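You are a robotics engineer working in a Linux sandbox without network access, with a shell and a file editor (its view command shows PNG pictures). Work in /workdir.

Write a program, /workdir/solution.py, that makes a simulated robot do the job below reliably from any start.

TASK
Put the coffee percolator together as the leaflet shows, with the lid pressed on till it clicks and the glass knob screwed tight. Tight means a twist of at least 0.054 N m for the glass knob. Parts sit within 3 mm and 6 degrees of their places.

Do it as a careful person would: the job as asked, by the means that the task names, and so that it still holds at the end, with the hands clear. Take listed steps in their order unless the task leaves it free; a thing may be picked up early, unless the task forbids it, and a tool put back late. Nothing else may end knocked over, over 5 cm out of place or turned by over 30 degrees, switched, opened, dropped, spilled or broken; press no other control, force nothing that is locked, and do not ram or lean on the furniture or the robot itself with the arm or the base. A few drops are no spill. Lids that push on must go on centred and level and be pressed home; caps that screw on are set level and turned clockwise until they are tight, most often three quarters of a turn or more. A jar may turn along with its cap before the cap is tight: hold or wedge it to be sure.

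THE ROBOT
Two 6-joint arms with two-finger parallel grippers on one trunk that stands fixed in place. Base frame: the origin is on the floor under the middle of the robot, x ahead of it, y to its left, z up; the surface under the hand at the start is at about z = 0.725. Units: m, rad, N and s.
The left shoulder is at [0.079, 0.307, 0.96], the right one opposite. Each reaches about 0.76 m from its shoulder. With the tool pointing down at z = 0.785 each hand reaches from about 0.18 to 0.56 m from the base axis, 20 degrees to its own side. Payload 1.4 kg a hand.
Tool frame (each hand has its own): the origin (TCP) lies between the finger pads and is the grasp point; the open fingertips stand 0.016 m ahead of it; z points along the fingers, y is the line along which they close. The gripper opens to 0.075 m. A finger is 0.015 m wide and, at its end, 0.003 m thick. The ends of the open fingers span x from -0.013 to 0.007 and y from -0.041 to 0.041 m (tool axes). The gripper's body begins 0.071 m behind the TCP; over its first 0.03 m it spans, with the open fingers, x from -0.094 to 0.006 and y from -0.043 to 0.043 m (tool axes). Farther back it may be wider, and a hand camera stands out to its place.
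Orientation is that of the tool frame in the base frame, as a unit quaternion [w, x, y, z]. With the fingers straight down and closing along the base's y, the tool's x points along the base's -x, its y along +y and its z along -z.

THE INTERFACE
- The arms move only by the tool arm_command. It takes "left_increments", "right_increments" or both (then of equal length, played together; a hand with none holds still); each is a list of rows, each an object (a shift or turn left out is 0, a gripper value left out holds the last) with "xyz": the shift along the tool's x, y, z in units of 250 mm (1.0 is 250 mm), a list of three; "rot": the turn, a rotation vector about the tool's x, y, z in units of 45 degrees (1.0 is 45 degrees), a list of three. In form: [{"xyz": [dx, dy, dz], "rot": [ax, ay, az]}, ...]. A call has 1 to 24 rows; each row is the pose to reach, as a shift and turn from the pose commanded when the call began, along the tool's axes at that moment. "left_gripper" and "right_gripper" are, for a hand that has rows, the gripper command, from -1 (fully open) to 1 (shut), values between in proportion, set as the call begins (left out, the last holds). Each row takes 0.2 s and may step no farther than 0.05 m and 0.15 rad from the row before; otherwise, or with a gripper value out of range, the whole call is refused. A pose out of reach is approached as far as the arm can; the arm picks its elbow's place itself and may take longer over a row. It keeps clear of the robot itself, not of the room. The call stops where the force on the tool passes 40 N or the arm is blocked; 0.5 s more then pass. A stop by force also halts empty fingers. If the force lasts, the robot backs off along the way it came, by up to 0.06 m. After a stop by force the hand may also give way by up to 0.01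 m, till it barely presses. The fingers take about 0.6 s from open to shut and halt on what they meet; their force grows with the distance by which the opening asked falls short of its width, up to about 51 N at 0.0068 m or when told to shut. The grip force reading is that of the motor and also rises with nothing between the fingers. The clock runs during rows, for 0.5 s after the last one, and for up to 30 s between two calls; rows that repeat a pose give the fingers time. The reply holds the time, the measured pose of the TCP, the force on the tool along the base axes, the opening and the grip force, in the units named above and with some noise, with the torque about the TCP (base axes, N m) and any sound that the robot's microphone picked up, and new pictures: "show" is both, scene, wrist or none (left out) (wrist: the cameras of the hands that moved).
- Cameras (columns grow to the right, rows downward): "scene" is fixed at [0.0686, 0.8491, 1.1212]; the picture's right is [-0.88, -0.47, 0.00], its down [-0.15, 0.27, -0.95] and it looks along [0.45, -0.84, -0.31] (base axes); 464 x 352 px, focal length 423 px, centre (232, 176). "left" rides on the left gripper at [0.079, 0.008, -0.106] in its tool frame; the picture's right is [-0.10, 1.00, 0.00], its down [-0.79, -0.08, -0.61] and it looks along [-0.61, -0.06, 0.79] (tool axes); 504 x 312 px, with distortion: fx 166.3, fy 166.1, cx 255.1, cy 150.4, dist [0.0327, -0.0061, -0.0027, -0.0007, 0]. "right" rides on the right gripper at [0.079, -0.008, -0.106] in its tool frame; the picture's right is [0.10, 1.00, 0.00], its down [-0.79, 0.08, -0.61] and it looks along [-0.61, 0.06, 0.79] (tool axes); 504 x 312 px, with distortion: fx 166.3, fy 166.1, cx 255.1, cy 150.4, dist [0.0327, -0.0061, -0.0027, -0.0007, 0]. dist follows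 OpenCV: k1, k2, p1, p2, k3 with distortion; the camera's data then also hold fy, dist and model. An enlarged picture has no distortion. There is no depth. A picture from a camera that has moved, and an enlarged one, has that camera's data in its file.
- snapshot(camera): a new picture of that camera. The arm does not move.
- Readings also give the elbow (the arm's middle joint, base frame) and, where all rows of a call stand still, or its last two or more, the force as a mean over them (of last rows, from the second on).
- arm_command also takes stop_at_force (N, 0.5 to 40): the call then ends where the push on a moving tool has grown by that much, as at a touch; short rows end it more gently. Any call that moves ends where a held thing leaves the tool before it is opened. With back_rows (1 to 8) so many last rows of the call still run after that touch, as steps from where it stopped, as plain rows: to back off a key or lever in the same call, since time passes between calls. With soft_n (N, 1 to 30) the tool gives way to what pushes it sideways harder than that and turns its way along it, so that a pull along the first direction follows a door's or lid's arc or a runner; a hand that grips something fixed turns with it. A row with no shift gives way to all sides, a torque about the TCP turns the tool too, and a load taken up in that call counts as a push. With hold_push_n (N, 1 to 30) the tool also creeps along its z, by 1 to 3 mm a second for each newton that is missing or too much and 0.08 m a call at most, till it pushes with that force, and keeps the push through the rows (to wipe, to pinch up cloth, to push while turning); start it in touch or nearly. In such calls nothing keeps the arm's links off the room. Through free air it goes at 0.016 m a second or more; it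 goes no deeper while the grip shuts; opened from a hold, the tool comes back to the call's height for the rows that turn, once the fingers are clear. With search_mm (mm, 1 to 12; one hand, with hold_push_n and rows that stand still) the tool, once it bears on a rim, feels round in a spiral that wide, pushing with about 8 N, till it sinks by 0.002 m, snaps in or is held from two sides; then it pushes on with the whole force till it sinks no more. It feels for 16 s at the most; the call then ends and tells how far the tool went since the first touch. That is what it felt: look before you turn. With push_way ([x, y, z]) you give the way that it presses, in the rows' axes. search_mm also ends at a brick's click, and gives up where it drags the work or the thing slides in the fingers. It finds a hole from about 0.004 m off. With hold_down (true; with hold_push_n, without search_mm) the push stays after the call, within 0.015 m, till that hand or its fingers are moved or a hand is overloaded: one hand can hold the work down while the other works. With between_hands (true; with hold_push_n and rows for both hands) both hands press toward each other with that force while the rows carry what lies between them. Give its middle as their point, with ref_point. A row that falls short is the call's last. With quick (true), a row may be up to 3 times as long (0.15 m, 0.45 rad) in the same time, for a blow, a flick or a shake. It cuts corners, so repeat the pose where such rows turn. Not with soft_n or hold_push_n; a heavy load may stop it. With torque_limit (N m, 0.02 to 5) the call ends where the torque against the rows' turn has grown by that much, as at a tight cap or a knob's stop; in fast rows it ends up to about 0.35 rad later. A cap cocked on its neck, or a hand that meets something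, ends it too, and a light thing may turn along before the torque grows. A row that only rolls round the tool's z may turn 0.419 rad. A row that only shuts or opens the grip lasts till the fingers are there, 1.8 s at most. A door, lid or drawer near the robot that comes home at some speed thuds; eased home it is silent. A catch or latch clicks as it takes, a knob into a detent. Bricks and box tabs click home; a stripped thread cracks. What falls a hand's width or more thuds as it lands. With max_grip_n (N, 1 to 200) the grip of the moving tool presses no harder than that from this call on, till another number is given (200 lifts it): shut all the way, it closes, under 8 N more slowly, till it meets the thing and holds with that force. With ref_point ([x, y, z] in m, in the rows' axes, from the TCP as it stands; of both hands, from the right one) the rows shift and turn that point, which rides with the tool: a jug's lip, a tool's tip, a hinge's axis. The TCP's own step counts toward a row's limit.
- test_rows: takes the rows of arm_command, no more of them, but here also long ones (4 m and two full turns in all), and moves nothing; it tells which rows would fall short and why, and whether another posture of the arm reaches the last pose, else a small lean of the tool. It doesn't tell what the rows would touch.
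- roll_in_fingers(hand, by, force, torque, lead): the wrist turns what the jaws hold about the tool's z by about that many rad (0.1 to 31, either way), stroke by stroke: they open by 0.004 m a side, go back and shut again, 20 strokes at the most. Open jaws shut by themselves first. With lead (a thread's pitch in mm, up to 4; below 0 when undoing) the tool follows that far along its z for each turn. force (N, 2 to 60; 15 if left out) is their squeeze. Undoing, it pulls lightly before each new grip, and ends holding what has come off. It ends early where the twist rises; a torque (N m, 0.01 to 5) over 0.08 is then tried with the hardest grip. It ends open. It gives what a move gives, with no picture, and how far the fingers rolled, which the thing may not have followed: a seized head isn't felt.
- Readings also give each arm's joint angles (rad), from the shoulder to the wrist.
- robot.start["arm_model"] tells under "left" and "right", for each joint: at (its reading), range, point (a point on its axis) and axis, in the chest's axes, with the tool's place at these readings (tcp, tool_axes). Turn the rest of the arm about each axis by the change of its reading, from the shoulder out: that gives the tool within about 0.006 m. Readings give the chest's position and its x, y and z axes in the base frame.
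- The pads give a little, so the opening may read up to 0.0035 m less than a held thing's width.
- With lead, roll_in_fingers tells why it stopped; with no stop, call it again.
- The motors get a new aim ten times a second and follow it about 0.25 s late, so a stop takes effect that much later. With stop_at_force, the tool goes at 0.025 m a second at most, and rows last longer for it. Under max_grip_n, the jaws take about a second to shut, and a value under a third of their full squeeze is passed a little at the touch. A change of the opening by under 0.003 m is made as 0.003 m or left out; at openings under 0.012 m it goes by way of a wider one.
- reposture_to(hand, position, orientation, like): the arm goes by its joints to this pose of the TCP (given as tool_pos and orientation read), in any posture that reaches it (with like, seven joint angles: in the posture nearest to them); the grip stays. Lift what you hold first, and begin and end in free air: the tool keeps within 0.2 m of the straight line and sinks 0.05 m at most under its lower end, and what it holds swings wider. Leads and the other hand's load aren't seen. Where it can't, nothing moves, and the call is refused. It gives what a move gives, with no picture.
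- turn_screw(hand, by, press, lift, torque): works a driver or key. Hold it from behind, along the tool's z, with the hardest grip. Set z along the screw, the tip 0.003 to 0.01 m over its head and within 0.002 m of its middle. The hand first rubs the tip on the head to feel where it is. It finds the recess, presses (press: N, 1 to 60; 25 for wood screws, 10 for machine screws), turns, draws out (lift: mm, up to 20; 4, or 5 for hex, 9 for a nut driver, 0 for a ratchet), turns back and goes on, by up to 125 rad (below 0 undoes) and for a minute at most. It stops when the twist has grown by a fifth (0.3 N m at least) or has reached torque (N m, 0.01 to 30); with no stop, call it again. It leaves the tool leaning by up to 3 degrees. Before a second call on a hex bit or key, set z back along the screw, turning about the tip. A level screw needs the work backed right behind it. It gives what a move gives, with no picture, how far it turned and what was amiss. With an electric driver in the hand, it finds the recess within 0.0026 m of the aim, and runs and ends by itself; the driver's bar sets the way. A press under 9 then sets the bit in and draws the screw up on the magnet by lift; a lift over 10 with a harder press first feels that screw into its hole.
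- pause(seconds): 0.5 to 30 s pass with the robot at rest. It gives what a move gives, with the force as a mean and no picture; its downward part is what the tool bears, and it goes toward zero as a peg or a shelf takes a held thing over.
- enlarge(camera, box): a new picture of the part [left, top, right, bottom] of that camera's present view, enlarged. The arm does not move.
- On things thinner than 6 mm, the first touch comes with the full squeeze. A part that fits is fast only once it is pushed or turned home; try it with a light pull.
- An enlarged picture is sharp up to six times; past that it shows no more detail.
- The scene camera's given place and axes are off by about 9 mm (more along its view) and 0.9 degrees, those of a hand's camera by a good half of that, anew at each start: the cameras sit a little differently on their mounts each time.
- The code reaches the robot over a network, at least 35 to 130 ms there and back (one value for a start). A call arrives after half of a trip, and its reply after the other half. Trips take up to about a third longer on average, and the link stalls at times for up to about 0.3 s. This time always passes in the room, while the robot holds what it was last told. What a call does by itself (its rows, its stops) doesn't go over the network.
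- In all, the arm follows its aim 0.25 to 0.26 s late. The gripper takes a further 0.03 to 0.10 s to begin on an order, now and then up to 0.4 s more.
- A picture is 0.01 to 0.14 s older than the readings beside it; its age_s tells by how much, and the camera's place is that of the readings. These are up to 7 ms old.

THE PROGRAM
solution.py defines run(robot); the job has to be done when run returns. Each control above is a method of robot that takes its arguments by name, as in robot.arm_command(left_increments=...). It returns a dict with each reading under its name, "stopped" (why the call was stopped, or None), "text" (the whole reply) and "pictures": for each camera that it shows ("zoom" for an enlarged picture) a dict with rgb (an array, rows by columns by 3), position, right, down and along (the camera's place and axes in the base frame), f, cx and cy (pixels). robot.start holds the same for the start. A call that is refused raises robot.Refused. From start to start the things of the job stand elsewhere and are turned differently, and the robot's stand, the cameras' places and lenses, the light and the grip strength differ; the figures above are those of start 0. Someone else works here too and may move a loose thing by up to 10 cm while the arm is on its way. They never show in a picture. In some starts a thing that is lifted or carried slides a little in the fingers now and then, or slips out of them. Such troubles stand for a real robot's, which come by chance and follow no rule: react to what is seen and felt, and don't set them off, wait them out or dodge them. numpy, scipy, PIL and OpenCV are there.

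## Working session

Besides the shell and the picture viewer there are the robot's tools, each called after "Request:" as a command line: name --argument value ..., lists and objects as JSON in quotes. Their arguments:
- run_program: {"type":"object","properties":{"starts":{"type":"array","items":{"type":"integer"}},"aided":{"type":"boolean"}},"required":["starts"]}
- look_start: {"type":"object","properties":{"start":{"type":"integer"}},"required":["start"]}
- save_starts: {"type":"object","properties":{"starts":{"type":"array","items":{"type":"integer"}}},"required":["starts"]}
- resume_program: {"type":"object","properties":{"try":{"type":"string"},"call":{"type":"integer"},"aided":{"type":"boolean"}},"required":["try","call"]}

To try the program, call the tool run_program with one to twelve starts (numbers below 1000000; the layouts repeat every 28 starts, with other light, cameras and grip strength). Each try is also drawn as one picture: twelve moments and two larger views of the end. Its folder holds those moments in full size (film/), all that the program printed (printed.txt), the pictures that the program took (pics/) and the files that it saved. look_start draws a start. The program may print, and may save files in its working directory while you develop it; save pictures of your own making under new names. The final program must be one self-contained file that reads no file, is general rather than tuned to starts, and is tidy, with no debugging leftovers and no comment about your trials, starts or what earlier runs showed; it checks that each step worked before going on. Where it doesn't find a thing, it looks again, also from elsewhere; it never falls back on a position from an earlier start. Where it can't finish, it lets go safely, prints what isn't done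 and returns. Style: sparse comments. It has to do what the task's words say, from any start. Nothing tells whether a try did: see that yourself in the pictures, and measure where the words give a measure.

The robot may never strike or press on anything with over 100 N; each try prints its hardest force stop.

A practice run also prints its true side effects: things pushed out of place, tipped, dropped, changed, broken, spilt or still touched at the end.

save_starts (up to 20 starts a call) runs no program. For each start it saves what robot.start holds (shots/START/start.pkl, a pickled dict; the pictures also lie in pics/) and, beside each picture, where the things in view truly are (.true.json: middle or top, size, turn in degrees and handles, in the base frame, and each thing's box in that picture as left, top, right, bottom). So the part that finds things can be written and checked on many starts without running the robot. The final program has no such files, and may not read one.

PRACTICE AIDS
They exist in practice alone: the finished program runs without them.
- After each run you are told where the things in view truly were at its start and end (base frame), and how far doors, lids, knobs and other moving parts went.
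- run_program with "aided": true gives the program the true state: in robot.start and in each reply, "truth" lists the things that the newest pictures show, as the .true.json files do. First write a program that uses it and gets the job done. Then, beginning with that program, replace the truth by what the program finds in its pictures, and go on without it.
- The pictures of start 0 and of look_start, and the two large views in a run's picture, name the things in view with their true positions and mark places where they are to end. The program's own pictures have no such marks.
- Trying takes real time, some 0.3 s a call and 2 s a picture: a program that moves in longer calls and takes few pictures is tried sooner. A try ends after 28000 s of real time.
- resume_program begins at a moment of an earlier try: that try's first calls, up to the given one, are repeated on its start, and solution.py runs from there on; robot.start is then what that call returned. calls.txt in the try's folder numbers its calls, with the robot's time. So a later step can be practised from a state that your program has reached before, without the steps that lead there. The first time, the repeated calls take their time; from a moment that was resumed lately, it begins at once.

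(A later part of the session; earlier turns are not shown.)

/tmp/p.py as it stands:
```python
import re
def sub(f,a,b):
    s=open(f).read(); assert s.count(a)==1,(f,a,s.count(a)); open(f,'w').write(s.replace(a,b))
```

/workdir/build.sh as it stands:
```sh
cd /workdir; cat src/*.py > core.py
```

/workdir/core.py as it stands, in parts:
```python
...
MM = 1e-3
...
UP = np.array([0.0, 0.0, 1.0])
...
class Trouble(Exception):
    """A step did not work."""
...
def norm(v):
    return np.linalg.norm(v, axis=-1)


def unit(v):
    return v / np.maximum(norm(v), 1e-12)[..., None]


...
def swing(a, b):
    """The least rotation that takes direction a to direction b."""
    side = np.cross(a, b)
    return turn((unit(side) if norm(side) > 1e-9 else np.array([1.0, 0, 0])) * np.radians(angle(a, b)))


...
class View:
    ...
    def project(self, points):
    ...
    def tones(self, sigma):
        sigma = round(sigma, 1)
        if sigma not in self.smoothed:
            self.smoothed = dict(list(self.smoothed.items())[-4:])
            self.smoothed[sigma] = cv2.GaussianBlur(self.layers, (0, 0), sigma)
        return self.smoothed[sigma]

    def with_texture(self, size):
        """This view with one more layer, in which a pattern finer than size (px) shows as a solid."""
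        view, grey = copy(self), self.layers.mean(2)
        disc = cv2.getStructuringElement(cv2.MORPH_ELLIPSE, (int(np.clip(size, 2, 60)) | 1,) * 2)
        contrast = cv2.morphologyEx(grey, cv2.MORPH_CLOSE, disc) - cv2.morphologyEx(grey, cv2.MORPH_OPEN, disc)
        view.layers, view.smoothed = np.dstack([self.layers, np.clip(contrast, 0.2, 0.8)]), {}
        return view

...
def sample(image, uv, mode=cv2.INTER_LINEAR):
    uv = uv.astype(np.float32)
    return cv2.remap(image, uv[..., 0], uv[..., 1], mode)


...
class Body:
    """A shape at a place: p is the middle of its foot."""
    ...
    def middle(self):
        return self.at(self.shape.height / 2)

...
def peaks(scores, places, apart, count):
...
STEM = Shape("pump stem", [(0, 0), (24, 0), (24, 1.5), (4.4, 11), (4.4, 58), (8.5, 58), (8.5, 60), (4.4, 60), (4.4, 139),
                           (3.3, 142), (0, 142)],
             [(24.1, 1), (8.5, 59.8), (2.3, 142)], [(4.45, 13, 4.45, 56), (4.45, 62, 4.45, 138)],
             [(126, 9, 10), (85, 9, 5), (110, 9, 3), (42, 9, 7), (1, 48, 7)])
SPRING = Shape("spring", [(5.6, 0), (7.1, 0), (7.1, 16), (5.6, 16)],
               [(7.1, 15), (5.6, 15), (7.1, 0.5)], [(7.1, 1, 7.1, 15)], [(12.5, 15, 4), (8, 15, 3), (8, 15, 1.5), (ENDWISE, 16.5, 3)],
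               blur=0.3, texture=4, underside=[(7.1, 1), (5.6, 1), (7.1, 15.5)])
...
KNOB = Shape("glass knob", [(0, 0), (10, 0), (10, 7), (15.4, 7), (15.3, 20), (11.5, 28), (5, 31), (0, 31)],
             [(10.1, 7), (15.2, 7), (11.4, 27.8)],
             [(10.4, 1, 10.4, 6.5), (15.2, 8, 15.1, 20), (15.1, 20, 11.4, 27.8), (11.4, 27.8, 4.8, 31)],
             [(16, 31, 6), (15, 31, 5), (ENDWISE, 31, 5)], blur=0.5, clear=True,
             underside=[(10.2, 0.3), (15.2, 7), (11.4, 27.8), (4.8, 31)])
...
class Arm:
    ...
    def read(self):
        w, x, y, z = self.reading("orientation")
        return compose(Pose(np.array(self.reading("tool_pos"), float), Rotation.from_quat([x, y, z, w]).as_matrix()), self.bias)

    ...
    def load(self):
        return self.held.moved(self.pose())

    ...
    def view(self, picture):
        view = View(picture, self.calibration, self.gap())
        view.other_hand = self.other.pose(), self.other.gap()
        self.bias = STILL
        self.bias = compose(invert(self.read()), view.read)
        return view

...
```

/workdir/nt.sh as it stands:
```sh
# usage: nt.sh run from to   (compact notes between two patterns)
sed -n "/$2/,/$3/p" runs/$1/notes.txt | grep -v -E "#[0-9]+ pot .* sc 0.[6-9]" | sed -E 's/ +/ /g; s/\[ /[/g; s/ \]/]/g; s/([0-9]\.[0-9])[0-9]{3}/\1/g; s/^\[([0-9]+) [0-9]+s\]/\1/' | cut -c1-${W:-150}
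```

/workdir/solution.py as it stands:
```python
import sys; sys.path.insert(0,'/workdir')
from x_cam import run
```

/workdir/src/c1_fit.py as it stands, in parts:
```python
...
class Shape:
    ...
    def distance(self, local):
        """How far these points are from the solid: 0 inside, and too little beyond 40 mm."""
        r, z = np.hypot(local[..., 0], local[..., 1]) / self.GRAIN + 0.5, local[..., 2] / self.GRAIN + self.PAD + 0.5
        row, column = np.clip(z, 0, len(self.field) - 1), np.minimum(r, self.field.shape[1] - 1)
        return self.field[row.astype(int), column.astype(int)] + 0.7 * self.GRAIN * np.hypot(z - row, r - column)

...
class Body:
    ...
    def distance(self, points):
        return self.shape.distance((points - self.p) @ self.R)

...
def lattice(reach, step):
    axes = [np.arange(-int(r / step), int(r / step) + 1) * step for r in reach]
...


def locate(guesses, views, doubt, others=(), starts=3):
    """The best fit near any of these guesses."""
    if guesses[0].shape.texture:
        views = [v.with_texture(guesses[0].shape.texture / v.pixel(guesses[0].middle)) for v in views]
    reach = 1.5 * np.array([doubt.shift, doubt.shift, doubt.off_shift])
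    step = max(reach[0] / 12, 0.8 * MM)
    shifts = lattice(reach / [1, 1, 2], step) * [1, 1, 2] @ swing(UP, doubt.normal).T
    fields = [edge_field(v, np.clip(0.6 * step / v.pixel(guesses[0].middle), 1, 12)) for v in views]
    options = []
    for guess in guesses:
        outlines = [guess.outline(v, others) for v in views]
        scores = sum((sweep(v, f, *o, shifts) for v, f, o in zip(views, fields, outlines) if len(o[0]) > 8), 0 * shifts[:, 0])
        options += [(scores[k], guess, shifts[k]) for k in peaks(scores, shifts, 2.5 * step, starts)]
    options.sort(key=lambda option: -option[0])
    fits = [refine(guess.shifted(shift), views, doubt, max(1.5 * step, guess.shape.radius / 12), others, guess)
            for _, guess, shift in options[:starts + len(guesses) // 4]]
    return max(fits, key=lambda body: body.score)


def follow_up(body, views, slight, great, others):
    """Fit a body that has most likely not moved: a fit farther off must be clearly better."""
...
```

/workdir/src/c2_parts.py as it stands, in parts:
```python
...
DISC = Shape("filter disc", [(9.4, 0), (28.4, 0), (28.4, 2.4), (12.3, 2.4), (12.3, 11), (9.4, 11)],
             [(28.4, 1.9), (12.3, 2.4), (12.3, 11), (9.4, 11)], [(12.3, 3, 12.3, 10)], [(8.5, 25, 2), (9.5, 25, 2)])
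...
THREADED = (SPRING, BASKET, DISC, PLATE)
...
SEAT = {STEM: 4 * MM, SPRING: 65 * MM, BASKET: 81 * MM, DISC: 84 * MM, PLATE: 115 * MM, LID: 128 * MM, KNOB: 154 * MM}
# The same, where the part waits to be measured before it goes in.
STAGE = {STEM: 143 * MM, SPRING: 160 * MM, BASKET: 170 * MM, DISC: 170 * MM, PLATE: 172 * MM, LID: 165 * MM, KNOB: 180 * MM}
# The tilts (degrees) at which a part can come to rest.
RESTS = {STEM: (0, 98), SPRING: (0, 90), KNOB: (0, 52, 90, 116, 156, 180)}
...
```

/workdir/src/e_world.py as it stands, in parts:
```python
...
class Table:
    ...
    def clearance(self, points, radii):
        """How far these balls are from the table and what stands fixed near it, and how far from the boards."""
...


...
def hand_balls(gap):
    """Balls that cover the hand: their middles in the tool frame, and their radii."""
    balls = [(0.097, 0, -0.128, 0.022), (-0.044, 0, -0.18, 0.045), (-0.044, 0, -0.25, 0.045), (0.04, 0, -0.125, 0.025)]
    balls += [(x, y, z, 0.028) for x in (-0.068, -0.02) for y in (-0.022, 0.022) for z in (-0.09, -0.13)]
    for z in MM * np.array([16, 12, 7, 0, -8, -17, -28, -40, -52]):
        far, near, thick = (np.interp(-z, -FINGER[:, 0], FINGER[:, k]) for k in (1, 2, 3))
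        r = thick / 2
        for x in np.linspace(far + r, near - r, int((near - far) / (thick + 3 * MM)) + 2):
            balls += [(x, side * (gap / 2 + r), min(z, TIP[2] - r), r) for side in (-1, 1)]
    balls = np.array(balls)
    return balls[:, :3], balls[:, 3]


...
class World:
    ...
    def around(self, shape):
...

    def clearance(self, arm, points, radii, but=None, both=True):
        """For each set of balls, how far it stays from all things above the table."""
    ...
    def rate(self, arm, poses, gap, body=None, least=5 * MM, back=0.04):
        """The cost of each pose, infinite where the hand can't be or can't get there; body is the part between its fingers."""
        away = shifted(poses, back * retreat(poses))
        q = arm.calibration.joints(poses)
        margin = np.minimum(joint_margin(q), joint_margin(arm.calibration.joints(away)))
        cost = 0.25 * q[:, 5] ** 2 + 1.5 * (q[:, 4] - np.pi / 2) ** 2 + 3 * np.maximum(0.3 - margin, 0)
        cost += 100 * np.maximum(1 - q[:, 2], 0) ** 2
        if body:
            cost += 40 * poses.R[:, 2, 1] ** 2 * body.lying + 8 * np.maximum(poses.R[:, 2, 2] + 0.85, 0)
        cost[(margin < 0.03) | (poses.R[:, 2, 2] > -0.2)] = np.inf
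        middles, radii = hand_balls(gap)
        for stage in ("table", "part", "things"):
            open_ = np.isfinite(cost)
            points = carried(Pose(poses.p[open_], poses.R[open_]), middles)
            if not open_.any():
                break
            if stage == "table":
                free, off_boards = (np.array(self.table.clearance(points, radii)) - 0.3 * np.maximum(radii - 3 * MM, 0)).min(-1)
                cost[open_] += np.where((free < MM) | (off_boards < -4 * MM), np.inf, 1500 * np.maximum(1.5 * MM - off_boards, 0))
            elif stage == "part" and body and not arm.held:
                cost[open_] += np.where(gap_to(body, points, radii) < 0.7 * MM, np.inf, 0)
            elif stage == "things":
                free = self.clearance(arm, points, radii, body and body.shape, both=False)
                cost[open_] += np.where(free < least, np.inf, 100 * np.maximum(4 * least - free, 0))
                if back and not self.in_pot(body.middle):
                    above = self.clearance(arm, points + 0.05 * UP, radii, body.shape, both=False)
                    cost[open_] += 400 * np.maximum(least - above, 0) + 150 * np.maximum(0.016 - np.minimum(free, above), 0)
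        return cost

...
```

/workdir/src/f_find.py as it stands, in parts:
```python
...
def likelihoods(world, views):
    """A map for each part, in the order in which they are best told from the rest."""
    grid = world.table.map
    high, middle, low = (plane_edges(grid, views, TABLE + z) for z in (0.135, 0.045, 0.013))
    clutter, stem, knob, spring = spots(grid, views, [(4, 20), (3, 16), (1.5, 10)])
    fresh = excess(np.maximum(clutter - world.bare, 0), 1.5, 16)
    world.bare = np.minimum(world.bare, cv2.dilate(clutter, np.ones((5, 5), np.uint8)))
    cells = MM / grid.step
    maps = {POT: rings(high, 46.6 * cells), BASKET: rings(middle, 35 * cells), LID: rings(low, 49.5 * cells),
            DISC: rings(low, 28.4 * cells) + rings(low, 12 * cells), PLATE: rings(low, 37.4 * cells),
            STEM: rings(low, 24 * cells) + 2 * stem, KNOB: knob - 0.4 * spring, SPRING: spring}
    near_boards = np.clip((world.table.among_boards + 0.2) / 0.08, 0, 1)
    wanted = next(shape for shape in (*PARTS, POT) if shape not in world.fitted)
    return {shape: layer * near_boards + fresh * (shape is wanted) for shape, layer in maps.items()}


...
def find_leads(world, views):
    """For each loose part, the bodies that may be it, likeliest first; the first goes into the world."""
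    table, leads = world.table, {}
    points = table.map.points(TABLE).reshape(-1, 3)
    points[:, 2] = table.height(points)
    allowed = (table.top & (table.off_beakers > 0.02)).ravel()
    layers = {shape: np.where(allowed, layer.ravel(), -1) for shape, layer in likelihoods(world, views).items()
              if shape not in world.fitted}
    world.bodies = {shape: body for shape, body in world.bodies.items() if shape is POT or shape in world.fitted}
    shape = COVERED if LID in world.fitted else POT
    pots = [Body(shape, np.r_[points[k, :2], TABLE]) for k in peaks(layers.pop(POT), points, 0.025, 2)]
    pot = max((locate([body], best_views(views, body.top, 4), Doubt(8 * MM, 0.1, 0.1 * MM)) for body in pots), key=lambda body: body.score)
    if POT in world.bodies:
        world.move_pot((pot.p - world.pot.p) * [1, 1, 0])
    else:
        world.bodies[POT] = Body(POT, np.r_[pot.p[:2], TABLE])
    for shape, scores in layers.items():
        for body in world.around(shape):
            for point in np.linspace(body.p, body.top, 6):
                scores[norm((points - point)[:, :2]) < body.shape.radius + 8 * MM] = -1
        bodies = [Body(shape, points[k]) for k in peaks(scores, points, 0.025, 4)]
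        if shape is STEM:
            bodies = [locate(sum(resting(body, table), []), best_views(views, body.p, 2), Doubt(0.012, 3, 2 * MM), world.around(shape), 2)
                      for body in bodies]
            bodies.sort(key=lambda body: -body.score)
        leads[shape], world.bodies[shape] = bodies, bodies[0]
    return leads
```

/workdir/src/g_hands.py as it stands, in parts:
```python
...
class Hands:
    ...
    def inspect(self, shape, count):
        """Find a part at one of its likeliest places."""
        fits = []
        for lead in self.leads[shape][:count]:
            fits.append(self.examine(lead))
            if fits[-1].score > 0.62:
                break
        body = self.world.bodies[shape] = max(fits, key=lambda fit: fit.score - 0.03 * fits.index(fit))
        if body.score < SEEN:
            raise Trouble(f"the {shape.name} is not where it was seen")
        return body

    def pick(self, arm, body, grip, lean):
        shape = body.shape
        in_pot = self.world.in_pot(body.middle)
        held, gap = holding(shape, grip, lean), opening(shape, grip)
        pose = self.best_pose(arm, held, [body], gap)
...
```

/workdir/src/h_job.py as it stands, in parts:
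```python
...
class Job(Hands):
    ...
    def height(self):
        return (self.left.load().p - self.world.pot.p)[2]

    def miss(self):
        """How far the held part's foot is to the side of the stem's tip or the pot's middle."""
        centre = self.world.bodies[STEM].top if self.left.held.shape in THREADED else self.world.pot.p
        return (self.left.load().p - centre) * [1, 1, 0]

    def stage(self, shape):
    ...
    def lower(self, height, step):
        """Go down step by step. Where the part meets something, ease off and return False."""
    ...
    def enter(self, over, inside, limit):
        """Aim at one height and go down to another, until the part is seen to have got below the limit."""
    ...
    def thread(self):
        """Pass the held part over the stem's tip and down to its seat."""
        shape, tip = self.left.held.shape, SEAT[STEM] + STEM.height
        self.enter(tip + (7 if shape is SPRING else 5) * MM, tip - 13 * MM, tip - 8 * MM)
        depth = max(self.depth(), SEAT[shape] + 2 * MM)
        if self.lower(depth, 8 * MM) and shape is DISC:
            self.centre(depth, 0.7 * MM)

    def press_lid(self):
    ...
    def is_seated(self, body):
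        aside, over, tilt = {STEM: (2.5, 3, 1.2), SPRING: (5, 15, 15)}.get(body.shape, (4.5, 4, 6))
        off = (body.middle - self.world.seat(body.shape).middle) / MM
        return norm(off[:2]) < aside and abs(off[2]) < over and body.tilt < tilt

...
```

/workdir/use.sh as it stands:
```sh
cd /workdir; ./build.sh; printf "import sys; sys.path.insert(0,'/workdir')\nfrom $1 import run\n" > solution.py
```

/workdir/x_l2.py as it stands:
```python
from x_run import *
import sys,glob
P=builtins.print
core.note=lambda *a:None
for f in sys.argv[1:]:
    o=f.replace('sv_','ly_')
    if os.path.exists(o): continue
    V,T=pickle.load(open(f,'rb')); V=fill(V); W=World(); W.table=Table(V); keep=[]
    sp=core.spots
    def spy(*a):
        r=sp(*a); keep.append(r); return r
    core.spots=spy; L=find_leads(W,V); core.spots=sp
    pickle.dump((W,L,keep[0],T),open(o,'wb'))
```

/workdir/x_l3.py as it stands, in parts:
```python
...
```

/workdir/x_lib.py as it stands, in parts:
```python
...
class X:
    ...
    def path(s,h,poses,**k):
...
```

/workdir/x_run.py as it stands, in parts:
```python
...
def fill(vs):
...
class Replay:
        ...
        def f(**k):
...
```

```bash
cd /workdir && export OMP_NUM_THREADS=1; python3 - <<'E'
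import sys; sys.path.insert(0,'/tmp')
from p import sub
sub('src/c1_fit.py','''def locate(guesses,''','''def coil_likeness(body, view):
    """From 0 to 1: whether fine stripes cover this body, run round it, and leave its bore clear."""
    sight, pixel = unit(body.middle - view.p), max(view.pixel(body.middle), 0.05 * MM)
    grid = lattice([0.011, 0.011, 0], 0.7 * MM) @ swing(UP, sight).T
    points, inner = body.middle + grid, norm(grid) < 5 * MM
    apart = body.distance(points[:, None] + sight * np.arange(-0.012, 0.012, 0.7 * MM)[:, None]).min(1)
    grey = view.tones(0.7).mean(2)
    detail = cv2.GaussianBlur(np.abs(grey - cv2.GaussianBlur(grey, (0, 0), max(0.5 * MM / pixel, 1.4))), (0, 0), 0.6 * MM / pixel)
    striped = np.clip((sample(detail, view.project(points)[None])[0] - 0.015) / 0.035, 0, 1)
    side = unit(np.cross(body.axis, sight))
    steps = 0.4 * MM * np.array([np.cross(side, sight), side])[:, None]
    lengthwise, crosswise = ((sample(grey, view.project(points[inner] + steps))
                              - sample(grey, view.project(points[inner] - steps))) ** 2).mean(1)
    askew = max(crosswise - 0.6 * lengthwise, 0) / (crosswise + lengthwise + 1e-4) * (1 - (body.axis @ sight) ** 2)
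    bore = inner & (apart > 1.5 * MM)
    return min(striped[apart == 0].mean() / 0.65, 1) ** 2 * (1 - 0.8 * striped[bore].sum() / (bore.sum() + 5)) * max(1 - 2 * askew, 0.2)


def locate(guesses,''')
sub('src/c1_fit.py','''    if guesses[0].shape.texture:
        views = [v.with_texture(guesses[0].shape.texture / v.pixel(guesses[0].middle)) for v in views]
''','''    first, texture = views[0], guesses[0].shape.texture
    if texture:
        views = [v.with_texture(texture / v.pixel(guesses[0].middle)) for v in views]
''')
sub('src/c1_fit.py','''    return max(fits, key=lambda body: body.score)


def follow_up''','''    for body in fits if texture else ():
        body.score *= coil_likeness(body, first)
    return max(fits, key=lambda body: body.score)


def follow_up''')
E
./build.sh; cat > x_g6.py <<'E'
from x_run import *
P=builtins.print
S=pickle.load(open('/tmp/springs.pkl','rb'))
R={}
for run,N,call,tag,hand,vs,b,g,others,T,h in S:
    vs=fill(vs); d=norm((b.middle-T['centre'])[:2])*1000
    ok=d<40 and min(abs(b.tilt-T['tilt']),abs(180-b.tilt-T['tilt']))<25
    k='right' if ok else 'turned' if d<40 else 'false'
    R.setdefault((tag,k),[]).append((coil_likeness(b,vs[0]),b.score,run[-2:],N))
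for k in sorted(R):
    a=sorted(R[k],reverse=k[1]!='right'); P(k,len(a),' '.join('%.2f/%.2f(%s#%d)'%x for x in a[:7]))
E
python3 x_g6.py
```

```text
('examine', 'false') 36 0.75/0.53(34#151) 0.56/0.56(34#152) 0.49/0.53(34#131) 0.07/0.40(38#37) 0.06/0.60(38#43) 0.06/0.60(38#42) 0.06/0.30(38#62)
('examine', 'right') 26 0.86/0.75(39#40) 0.97/0.83(32#33) 0.99/0.87(40#40) 0.99/0.87(40#41) 0.99/0.74(29#37) 1.00/0.70(28#20) 1.00/0.70(28#21)
('examine', 'turned') 6 0.98/0.61(39#34) 0.29/0.62(34#140) 0.25/0.59(34#145) 0.24/0.63(34#29) 0.24/0.63(34#28) 0.24/0.66(34#128)
('held', 'right') 53 0.20/0.59(34#121) 0.86/0.84(29#36) 0.93/0.84(40#57) 0.95/0.89(29#35) 0.97/0.87(39#39) 0.97/0.80(34#155) 0.97/0.81(34#156)
('held', 'turned') 28 0.20/0.76(34#68) 0.20/0.73(34#93) 0.20/0.73(34#88) 0.20/0.71(34#37) 0.20/0.71(34#87) 0.20/0.70(34#81) 0.20/0.69(34#47)
('seated', 'false') 4 0.33/0.38(38#34) 0.15/0.29(38#53) 0.11/0.30(34#127) 0.10/0.28(34#139)
('seated', 'right') 7 0.94/0.79(28#43) 0.97/0.76(40#63) 1.00/0.74(34#188) 1.00/0.79(39#87) 1.00/0.80(29#68) 1.00/0.82(35#47) 1.00/0.84(32#63)
('sight', 'right') 30 0.25/0.60(34#133) 0.90/0.78(39#36) 0.93/0.59(39#30) 0.94/0.84(29#39) 0.95/0.72(34#143) 0.97/0.93(40#36) 0.97/0.84(39#37)
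('sight', 'turned') 2 0.46/0.54(34#30) 0.38/0.55(34#31)
```

```bash
cd /workdir && export OMP_NUM_THREADS=1; python3 - <<'E'
import sys; sys.path.insert(0,'/tmp')
from p import sub
sub('src/f_find.py','''        for body in world.around(shape):
            for point in np.linspace(body.p, body.top, 6):
                scores[norm((points - point)[:, :2]) < body.shape.radius + 8 * MM] = -1
        bodies = [Body(shape, points[k]) for k in peaks(scores, points, 0.025, 4)]
        if shape is STEM:
''','''        free = np.all([norm((points - point)[:, :2]) > body.shape.radius + 8 * MM
                       for body in world.around(shape) for point in np.linspace(body.p, body.top, 6)], 0)
        found = peaks(np.where(free, scores, -1), points, 0.025, 4)
        if shape is KNOB and SPRING in layers:  # from afar these two look alike, so they are placed as a pair
            found.sort(key=lambda k: -scores[k] - layers[SPRING][free & (norm(points - points[k]) > 0.025)].max())
        bodies = [Body(shape, points[k]) for k in found]
        if shape is SPRING:
            bodies.insert(1, Body(shape, world.bodies[KNOB].p))
        if shape is STEM:
''')
sub('src/f_find.py','KNOB: knob - 0.4 * spring,','KNOB: knob,')
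sub('src/g_hands.py','''            raise Trouble(f"the {shape.name} is not where it was seen")
        return body

    def pick''','''            raise Trouble(f"the {shape.name} is not where it was seen")
        if shape is SPRING and norm((body.middle - self.world.bodies[KNOB].middle)[:2]) < 0.02:
            self.leads[KNOB].pop(0)
            self.world.bodies[KNOB] = self.leads[KNOB][0]
        return body

    def pick''')
sub('src/e_world.py','''    balls = [(0.097, 0, -0.128, 0.022), (-0.044, 0, -0.18, 0.045), (-0.044, 0, -0.25, 0.045), (0.04, 0, -0.125, 0.025)]
''','''    balls = [(-0.044, 0, -0.18, 0.045), (-0.044, 0, -0.25, 0.045), (0.04, 0, -0.125, 0.025)]
    balls += [(0.097, y, -0.128, 0.022) for y in (-0.008, 0.008)]
''')
sub('src/e_world.py','''        middles, radii = hand_balls(gap)
        for stage in''','''        middles, radii = hand_balls(gap)
        ample = radii + 0.3 * np.maximum(radii - 3 * MM, 0)  # the bulky parts lie far from what is aimed at
        for stage in''')
sub('src/e_world.py','''(np.array(self.table.clearance(points, radii)) - 0.3 * np.maximum(radii - 3 * MM, 0)).min(-1)''','''np.min(self.table.clearance(points, ample), -1)''')
sub('src/e_world.py','''                    above = self.clearance(arm, points + 0.05 * UP, radii, body.shape, both=False)
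                    cost[open_] += 400 * np.maximum(least - above, 0) + 150 * np.maximum(0.016 - np.minimum(free, above), 0)
''','''                    free = [self.clearance(arm, points + rise * UP, ample, body.shape, both=False) for rise in (0, 0.05)]
                    cost[open_] += 400 * np.maximum(0.012 - np.minimum(*free), 0)
''')
E
./build.sh; rm /tmp/ly_*; R=$(ls /tmp/sv_02[47]*); A=$(echo "$R" | awk 'NR%2==0'); B=$(echo "$R" | awk 'NR%2==1'); timeout 550 python3 x_l2.py $A & timeout 550 python3 x_l2.py $B; wait; python3 x_l3.py | sed -E 's/K +[0-9]+ S +[0-9]+//g'
```

```text
024:0 | spring t0    rank [0] | knob t180  rank [0] | rest  wrong 
024:11 | spring t90   rank [0] | knob t0    rank [0] | rest  wrong 
024:2 | spring t0    rank [0] | knob t0    rank [0] | rest  wrong 
024:3 | spring t0    rank [0] | knob t180  rank [0] | rest  wrong 
024:8 | spring t0    rank [0] | knob t0    rank [0] | rest  wrong 
024:9 | spring t0    rank [0] | knob t0    rank [0] | rest  wrong 
027:28 | spring t0    rank [0] | knob t180  rank [0] | rest  wrong 
027:29 | spring t0    rank [0] | knob t0    rank [0] | rest  wrong 
027:32 | spring t0    rank [0] | knob t0    rank [0] | rest  wrong 
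027:34 | spring t90   rank [0] | knob t0    rank [0] | rest  wrong 
027:35 | spring t0    rank [0] | knob t0    rank [0] | rest  wrong 
027:38 | spring t0    rank [0] | knob t0    rank [0] | rest  wrong 
027:39 | spring t90   rank [0] | knob t0    rank [0] | rest  wrong 
027:40 | spring t0    rank [0] | knob t0    rank [0] | rest  wrong 
```

```bash
cd /workdir && W=150 ./nt.sh 027_start29 "===== stem" "===== spring" | head -40;  W=150 ./nt.sh 027_start40 "===== knob" "===== screw" | head -30; grep -h -E "proof|TRUTH" runs/027_start{28,29,32,34,35,39,40}/notes.txt | sed -E 's/ +/ /g' | cut -c1-62 | awk '{printf "%s%s", $0, (NR%2? " | ":"\n")}'
```

```text
458 ===== knob
462 #151 examine right knob sc 0.66 d [-4.3 -4.7 -2.5] da 0.8 tilt 0.8 [0.66 0.42 0.33 0.4 0.52 0.39]
465 #152 examine right knob sc 0.68 d [-3.5 -5.7 -2.7] da 0.6 tilt 0.6 [0.68 0.4 0.41 0.52 0.39 0.48]
465 offset [0. 0. 0.] 94.01
465 plan right 0 15 (array([0.384, -0.016, 0.725]), array([0., 0., 1.]))
469 #153 sight right knob sc 0.22 d [-20.6 8.7 -4.6] da 1.6 tilt 1.6
469 TROUBLE the glass knob is not where it was seen
499 #154 stock pot [0.413 0.133] knob [0.582 -0.162]
503 #155 examine right knob sc 0.70 d [-0.6 -3.9 -3.8] da 1.0 tilt 1.0 [0.7 0.41 0.4 0.43 0.4 0.43]
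506 #156 examine right knob sc 0.70 d [-0.6 -3.9 -3.8] da 1.0 tilt 1.0 [0.66 0.41 0.39 0.53 0.37 0.46]
506 offset [0. 0. 0.] 76.01
506 plan right 0 20 (array([0.384, -0.016, 0.725]), array([0., 0., 1.]))
509 #157 sight right knob sc 0.69 d [-0.8 2.2 -2.] da 1.0 tilt 1.0
511 #158 sight right knob sc 0.71 d [0.1 0.6 -2.1] da 0.9 tilt 0.9
514 gripped 30.2 [0.0 -0.2 0.1]
516 #159 held right knob sc 0.68 d [0.3 0.1 -0.6] da 0.3 tilt 0.3
518 #160 held right knob sc 0.68 d [0.2 0.3 -0.2] da 0.2 tilt 0.7
520 press 2 None [0.382 -0.0 0.7] [-1.1, -1.6, 1.2] None
521 press 2 None [0.3 -0.0 0.7] [1.1, 0.3, 3.8] None
521 put down [0.9 0.7 -1.3]
527 #161 examine left knob sc 0.64 d [2.9 -3.7 1.3] da 0.6 tilt 0.6 [0.64 0.39 0.34 0.36 0.53 0.4]
530 #162 examine left knob sc 0.69 d [2.5 -7.1 3.6] da 0.6 tilt 0.6 [0.69 0.45 0.45 0.45 0.42 0.44]
530 offset [6. 10. 0.] -41.196
530 plan left 0 20 None
535 #163 sight left knob sc 0.69 d [-2. 2.8 1.5] da 0.8 tilt 0.8
538 #164 sight left knob sc 0.71 d [-0.7 -1. -0.4] da 0.5 tilt 0.5
542 gripped 30.4 [-0.0 -0.366 0.1]
544 #165 held left knob sc 0.71 d [0.5 0.2 -0.1] da 0.2 tilt 0.2
551 #170 held left knob sc 0.53 d [2.1 -0.2 -1.6] da 0.4 tilt 0.6
559 #173 held left knob sc 0.53 d [0.5 -0.1 -0.4] da 0.1 tilt 0.1
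 TRUTH stem [-0. -0.] [ 4. 146.] tilt 0 yaw -161.0 pot [0.386, |  TRUTH spring [-0. -0.] [65. 81.] tilt 0 yaw 141.0 pot [0.386,
 TRUTH basket [-0. -0.] [ 81. 121.] tilt 0 yaw 166.0 pot [0.38 |  TRUTH disc [-2. -0.] [84. 95.] tilt 0 yaw -98.0 pot [0.386, 0
 TRUTH plate [-1. -1.] [115. 133.] tilt 0 yaw 105.0 pot [0.386 |  TRUTH lid [-0. -0.] [128. 161.] tilt 0 yaw 136.0 pot [0.386, 
[576 1506s] proof [0.03, -0.03, 0.15] |  TRUTH stem [-0. -0.] [ 4. 146.] tilt 0 yaw -48.0 pot [0.523, 
 TRUTH spring [-0. 1.] [65. 81.] tilt 0 yaw 26.0 pot [0.523, 0 |  TRUTH basket [ 1. -0.] [ 81. 121.] tilt 0 yaw 32.0 pot [0.523
 TRUTH disc [-0. -1.] [84. 95.] tilt 0 yaw 124.0 pot [0.523, 0 |  TRUTH plate [ 1. -0.] [115. 133.] tilt 0 yaw -101.0 pot [0.52
 TRUTH lid [ 1. -0.] [128. 161.] tilt 0 yaw 39.0 pot [0.523, 0 | [651 1678s] proof [-0.02, -0.08, 0.15]
 TRUTH stem [-1. 0.] [ 4. 146.] tilt 0 yaw -167.0 pot [0.571,  |  TRUTH spring [-2. 0.] [65. 81.] tilt 0 yaw 177.0 pot [0.571, 
 TRUTH basket [-1. -1.] [ 81. 121.] tilt 0 yaw -130.0 pot [0.5 |  TRUTH disc [-1. 0.] [84. 95.] tilt 0 yaw -130.0 pot [0.571, 0
 TRUTH plate [-2. -1.] [115. 133.] tilt 0 yaw -39.0 pot [0.571 |  TRUTH lid [-1. -1.] [128. 161.] tilt 0 yaw -68.0 pot [0.571, 
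[562 1509s] proof [0.05, -0.1, 0.15] |  TRUTH stem [-2. -0.] [ 4. 146.] tilt 0 yaw 77.0 pot [0.419, 0
 TRUTH spring [-2. -0.] [65. 81.] tilt 180 yaw 130.0 pot [0.41 |  TRUTH basket [-2. 1.] [ 81. 121.] tilt 0 yaw 19.0 pot [0.418,
 TRUTH disc [-3. 1.] [84. 95.] tilt 0 yaw -173.0 pot [0.418, 0 |  TRUTH plate [-2. 1.] [115. 133.] tilt 0 yaw 60.0 pot [0.418, 
 TRUTH lid [-0. -0.] [128. 161.] tilt 0 yaw 25.0 pot [0.418, 0 | [925 2252s] proof [0.01, 0.1, 0.15]
 TRUTH stem [-1. -1.] [ 4. 146.] tilt 0 yaw 167.0 pot [0.478,  |  TRUTH spring [ 0. -2.] [65. 81.] tilt 0 yaw 104.0 pot [0.478,
 TRUTH basket [ 1. -2.] [ 81. 121.] tilt 0 yaw 35.0 pot [0.478 |  TRUTH disc [ 1. -3.] [84. 95.] tilt 0 yaw 159.0 pot [0.478, 0
 TRUTH plate [ 0. -2.] [115. 133.] tilt 0 yaw -34.0 pot [0.478 |  TRUTH lid [-1. -1.] [128. 161.] tilt 0 yaw -127.0 pot [0.478,
[587 1467s] proof [-0.04, 0.1, 0.15] |  TRUTH stem [-1. 0.] [ 4. 146.] tilt 0 yaw 42.0 pot [0.515, 0.
 TRUTH spring [-1. 1.] [65. 81.] tilt 0 yaw 171.0 pot [0.515,  |  TRUTH basket [ 1. -1.] [ 81. 121.] tilt 0 yaw 61.0 pot [0.515
 TRUTH disc [ 2. -1.] [84. 95.] tilt 0 yaw -102.0 pot [0.515,  |  TRUTH plate [2. 0.] [115. 133.] tilt 0 yaw -100.0 pot [0.515,
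 TRUTH lid [-0. 0.] [128. 161.] tilt 0 yaw 78.0 pot [0.515, 0. | [759 1812s] proof [0.01, -0.07, 0.14]
 TRUTH stem [-1. 1.] [ 4. 146.] tilt 0 yaw -6.0 pot [0.427, 0. |  TRUTH spring [-1. 1.] [65. 81.] tilt 0 yaw 111.0 pot [0.427, 
 TRUTH basket [-1. 1.] [ 81. 121.] tilt 0 yaw -78.0 pot [0.427 |  TRUTH disc [-1. 2.] [84. 95.] tilt 0 yaw -110.0 pot [0.427, 0
 TRUTH plate [-1. 1.] [115. 133.] tilt 0 yaw 162.0 pot [0.427, |  TRUTH lid [-0. -0.] [128. 161.] tilt 0 yaw 139.0 pot [0.427, 
[666 1684s] proof [0.01, -0.04, 0.19] | 
```

```bash
cd /workdir && for r in runs/024_start* runs/027_start*; do echo -n "${r:5:3}:${r:14} "; grep -h seated $r/notes.txt | grep -v "sc 0.[0-4]" | sed -E 's/.*seated +([a-z]+) sc ([0-9.]+) d \[ *([^]]*)\].*tilt ([0-9.]+).*/\1 \2 [\3] \4;/; s/ +/ /g' | tr '\n' ' '; echo; done; grep -h -B1 "^.* foot" runs/027_start35/notes.txt | cut -c1-100;  W=150 ./nt.sh 027_start29 "calibration" "===== spring" | head -32
```

```text
024:0 stem 0.75 [-0.2 1. 0.2] 0.4; spring 0.78 [0.1 0.7 1.3] 1.5; basket 0.82 [0.9 1.3 0.5] 0.6; disc 0.82 [-0.6 1.2 0.4] 1.5; plate 0.75 [-0. 0.4 0.8] 0.9; 
024:11 stem 0.72 [0.2 0.9 0.2] 0.2; spring 0.76 [-0.1 0.3 -2.1] 1.9; basket 0.81 [-1.6 1.2 0.4] 0.7; disc 0.82 [-2.2 1. -0.1] 1.2; plate 0.76 [-0.8 0.8 0.6] 1.0; 
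024:2 stem 0.69 [-0.5 -0.2 0.5] 0.3; spring 0.77 [-0. 0.8 -1.8] 0.2; basket 0.81 [-1.5 -0.4 0.1] 0.9; disc 0.82 [-2.7 0.6 0.5] 0.6; plate 0.75 [-2. -0.2 1. ] 0.9; 
024:3 stem 0.81 [-0.3 -0.1 0.4] 0.5; spring 0.82 [-0. -0.3 -0.1] 2.1; basket 0.78 [-0.6 -0.4 1. ] 1.0; disc 0.89 [-0.7 -0.2 1.4] 0.3; plate 0.73 [-1.4 -0.8 1.2] 0.9; 
024:8 stem 0.73 [-0.3 -0.1 0.3] 0.5; spring 0.83 [-0.2 -0.6 -1.3] 2.4; basket 0.66 [-1.7 -0.6 0.2] 0.6; disc 0.85 [-2.2 -0.5 -0.2] 1.2; plate 0.75 [-1.5 -0.9 1. ] 1.0; 
024:9 stem 0.68 [0.2 0.6 0.4] 0.4; spring 0.82 [0.1 0.4 1.7] 3.4; basket 0.78 [1. 0.9 0.3] 1.0; disc 0.81 [-0.8 -0.4 0.2] 1.3; plate 0.72 [-0.4 0.6 1.1] 1.0; 
027:28 stem 0.72 [-1. -0.2 0.4] 0.4; spring 0.79 [-0.3 -0. -1.5] 3.3; basket 0.81 [-0.7 0. 0.5] 1.2; disc 0.84 [-2. -1.2 -0.7] 2.2; plate 0.72 [-1. -0.4 0.9] 1.2; 
027:29 stem 0.73 [0.3 -0. 0.1] 0.5; spring 0.80 [0. 0. -1.] 0.7; basket 0.86 [0.1 0.1 0.3] 0.6; disc 0.85 [-0.9 -0.7 1.8] 0.5; plate 0.78 [-0.2 0.2 1. ] 0.6; 
027:32 stem 0.75 [-0.1 0. 0.2] 0.5; spring 0.84 [-0.2 -0. -1.3] 1.5; basket 0.88 [-0.2 -0.2 0.2] 0.7; disc 0.87 [-0.8 0.5 0.2] 0.6; plate 0.79 [-0.9 0.2 0.6] 1.0; 
027:34 stem 0.66 [-0.1 -0.6 0.2] 0.4; spring 0.74 [-0.2 -0.9 -2.8] 1.4; basket 0.77 [-1.7 -0.9 0.1] 0.7; disc 0.80 [-2.5 -0.8 -0.1] 0.1; plate 0.71 [-2.1 -1.1 0.7] 1.0; 
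027:35 stem 0.71 [-0.1 0.5 0.5] 0.2; spring 0.82 [0.1 0.2 2.3] 1.8; basket 0.82 [2.1 0.9 0.2] 0.7; disc 0.82 [1.6 0.2 1.8] 0.3; plate 0.74 [1.3 0.1 0.8] 0.8; 
027:38 stem 0.80 [-0.2 0.3 0.3] 0.3; 
027:39 stem 0.69 [-0.8 -0.5 0.5] 0.3; spring 0.79 [-0.1 -0.4 -2.7] 0.8; basket 0.80 [1.5 -0.5 0.6] 0.7; disc 0.87 [1.6 -0.7 1.5] 0.5; plate 0.74 [1.2 0.4 1.1] 0.8; 
027:40 stem 0.78 [-0.3 0.1 0.2] 0.4; spring 0.76 [-0.3 0.3 -3.8] 1.6; basket 0.85 [-1.2 0.3 0.2] 0.5; disc 0.89 [-1.6 1.1 0.6] 0.9; plate 0.76 [-1.6 0.2 0.4] 1.1; 
[115 312s] aim [0.1791 0.479 ] -0.7082 0.1595
[115 312s] foot [0.1791 0.479  8.2918]
--
[161 408s] entered 134.4587 [-0.4086 -0.8257] 0.3355
[170 424s] foot [ 0.5362 -1.3615 67.4587]
--
[211 534s] entered 131.4719 [0.3453 0.9641] 0.3401
[218 554s] foot [ 2.7466  0.2331 82.4306]
--
[290 707s] entered 135.7443 [ 0.8398 -0.0803] 0.084
[298 726s] foot [ 2.2722 -0.3769 87.2302]
--
[356 837s] entered 133.8676 [-0.2039 -0.4803] 0.7008
[359 848s] foot [  3.5634  -1.3099 116.4512]
38 calibration 1 0.0
38 align [-24. 0.]
38 align [0. 0.]
38 #1 stock pot [0.518 0.1] basket [0.396 0.332] lid [0.64 -0.12] disc [0.394 -0.29] plate [0.53 0.458] stem [0.77 0.332] t95 knob [0.54 -0.186] sprin
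38 ===== pump stem
42 #2 examine left stem sc 0.79 d [-0.9 2.2 -4.2] da 4.3 tilt 98.6 [0.22 0.79]
45 #3 examine left stem sc 0.79 d [1. 2.4 -3.9] da 2.8 tilt 96.8 [0.22 0.79]
45 offset [0. 0. 0.] -112.0
45 plan left 4 140 (array([0.384, 0.246, 0.757]), array([-0. , -0.99, -0.14]))
49 #4 sight left stem sc 0.63 d [0.3 -1.6 -1.4] da 1.6 tilt 98.4
51 #5 sight left stem sc 0.77 d [-1.3 -1.5 0.6] da 1.4 tilt 99.2
56 gripped 45.9 [-0.9 -0.0 -0.2]
58 #6 held left stem sc 0.89 d [2.6 0.1 1.] da 0.6 tilt 99.0
60 TROUBLE stopped in row 7 (left hand): the held thing left the tool; the commanded pose is now the measured one
90 #7 stock pot [0.518 0.1] basket [0.396 0.332] lid [0.638 -0.12] disc [0.394 -0.29] plate [0.53 0.458] stem [0.378 0.187] t99 knob [0.534 -0.182] sp
94 #8 examine left stem sc 0.88 d [7.6 2.6 -3.3] da 1.1 tilt 100.3 [0.34 0.88]
97 #9 examine left stem sc 0.88 d [7.6 2.6 -3.3] da 1.1 tilt 100.3 [0.23 0.84]
97 offset [2. 0. 0.] -38.004
97 plan left 0 65 (array([0.528, 0.288, 0.733]), array([0., 0., 1.]))
101 #10 sight left stem sc 0.70 d [-0.7 0.2 -0.7] da 1.3 tilt 101.6
104 #11 sight left stem sc 0.83 d [1. -0.4 2.] da 0.5 tilt 101.7
111 gripped 7.8 [-2.2 6.5 2.5]
113 #12 held left stem sc 0.83 d [-1. 5.8 -3.2] da 1.4 tilt 100.1
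116 #13 held left stem sc 0.85 d [0.5 0.1 -0.1] da 0.1 tilt 0.4
118 press 2 None [0.5 0.2 0.8] [-0.8, -0.5, 3.9] None
119 press 2 None [0.5 0.2 0.8] [-4.7, 0.4, 6.8] None
119 put down [8.3 -0.3 -0.6]
124 #14 examine left stem sc 0.93 d [6.4 -1.9 -0.6] da 0.1 tilt 0.1 [0.93 0.52]
124 offset [0. 0. 0.] 52.0
124 plan left 0 30 None
127 #15 sight left stem sc 0.94 d [-0.2 1.2 -0.4] da 0.1 tilt 0.1
129 #16 sight left stem sc 0.94 d [-0. 1.2 0.1] da 0.0 tilt 0.1
```

```bash
cd /workdir && export OMP_NUM_THREADS=1; python3 - <<'E'
import sys; sys.path.insert(0,'/tmp')
from p import sub
sub('src/h_job.py','''        """How far the held part's foot is to the side of the stem's tip or the pot's middle."""
        centre = self.world.bodies[STEM].top if self.left.held.shape in THREADED else self.world.pot.p
        return (self.left.load().p - centre) * [1, 1, 0]
''','''        """How far the held part's foot is to the side of the pot's middle, or of the stem's tip that it has yet to pass."""
        over_tip = self.left.held.shape in THREADED and self.height() > STEM_TIP - 8 * MM
        return (self.left.load().p - (self.world.bodies[STEM].top if over_tip else self.world.pot.p)) * [1, 1, 0]
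''')
sub('src/h_job.py','''        shape, tip = self.left.held.shape, SEAT[STEM] + STEM.height
        self.enter(tip + (7 if shape is SPRING else 5) * MM, tip - 13 * MM, tip - 8 * MM)
        depth = max(self.depth(), SEAT[shape] + 2 * MM)
        if self.lower(depth, 8 * MM) and shape is DISC:
            self.centre(depth, 0.7 * MM)
''','''        shape = self.left.held.shape
        self.enter(STEM_TIP + (7 if shape is SPRING else 5) * MM, STEM_TIP - 13 * MM, STEM_TIP - 8 * MM)
        depth = max(self.depth(), SEAT[shape] + 2.5 * MM)
        if self.lower(depth, 8 * MM):
            self.centre(depth, 0.6 * MM)
''')
sub('src/h_job.py','.get(body.shape, (4.5, 4, 6))','.get(body.shape, (3, 3.5, 6))')
sub('src/c2_parts.py','''# The same, where the part waits''','''STEM_TIP = SEAT[STEM] + STEM.height
# The same, where the part waits''')
E
python3 - <<'E'
s=open('/workdir/src/c2_parts.py').read()
s=s.replace("STEM_TIP = SEAT[STEM] + STEM.height\n","")
s=s.replace("# The tilts (degrees)","STEM_TIP = SEAT[STEM] + STEM.height\n# The tilts (degrees)")
open('/workdir/src/c2_parts.py','w').write(s)
E
./use.sh x_full; python3 -c "import core"; rm -rf runs/0{10,11,12,13,14,16}_*/pics
```

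```text
(no output)
```

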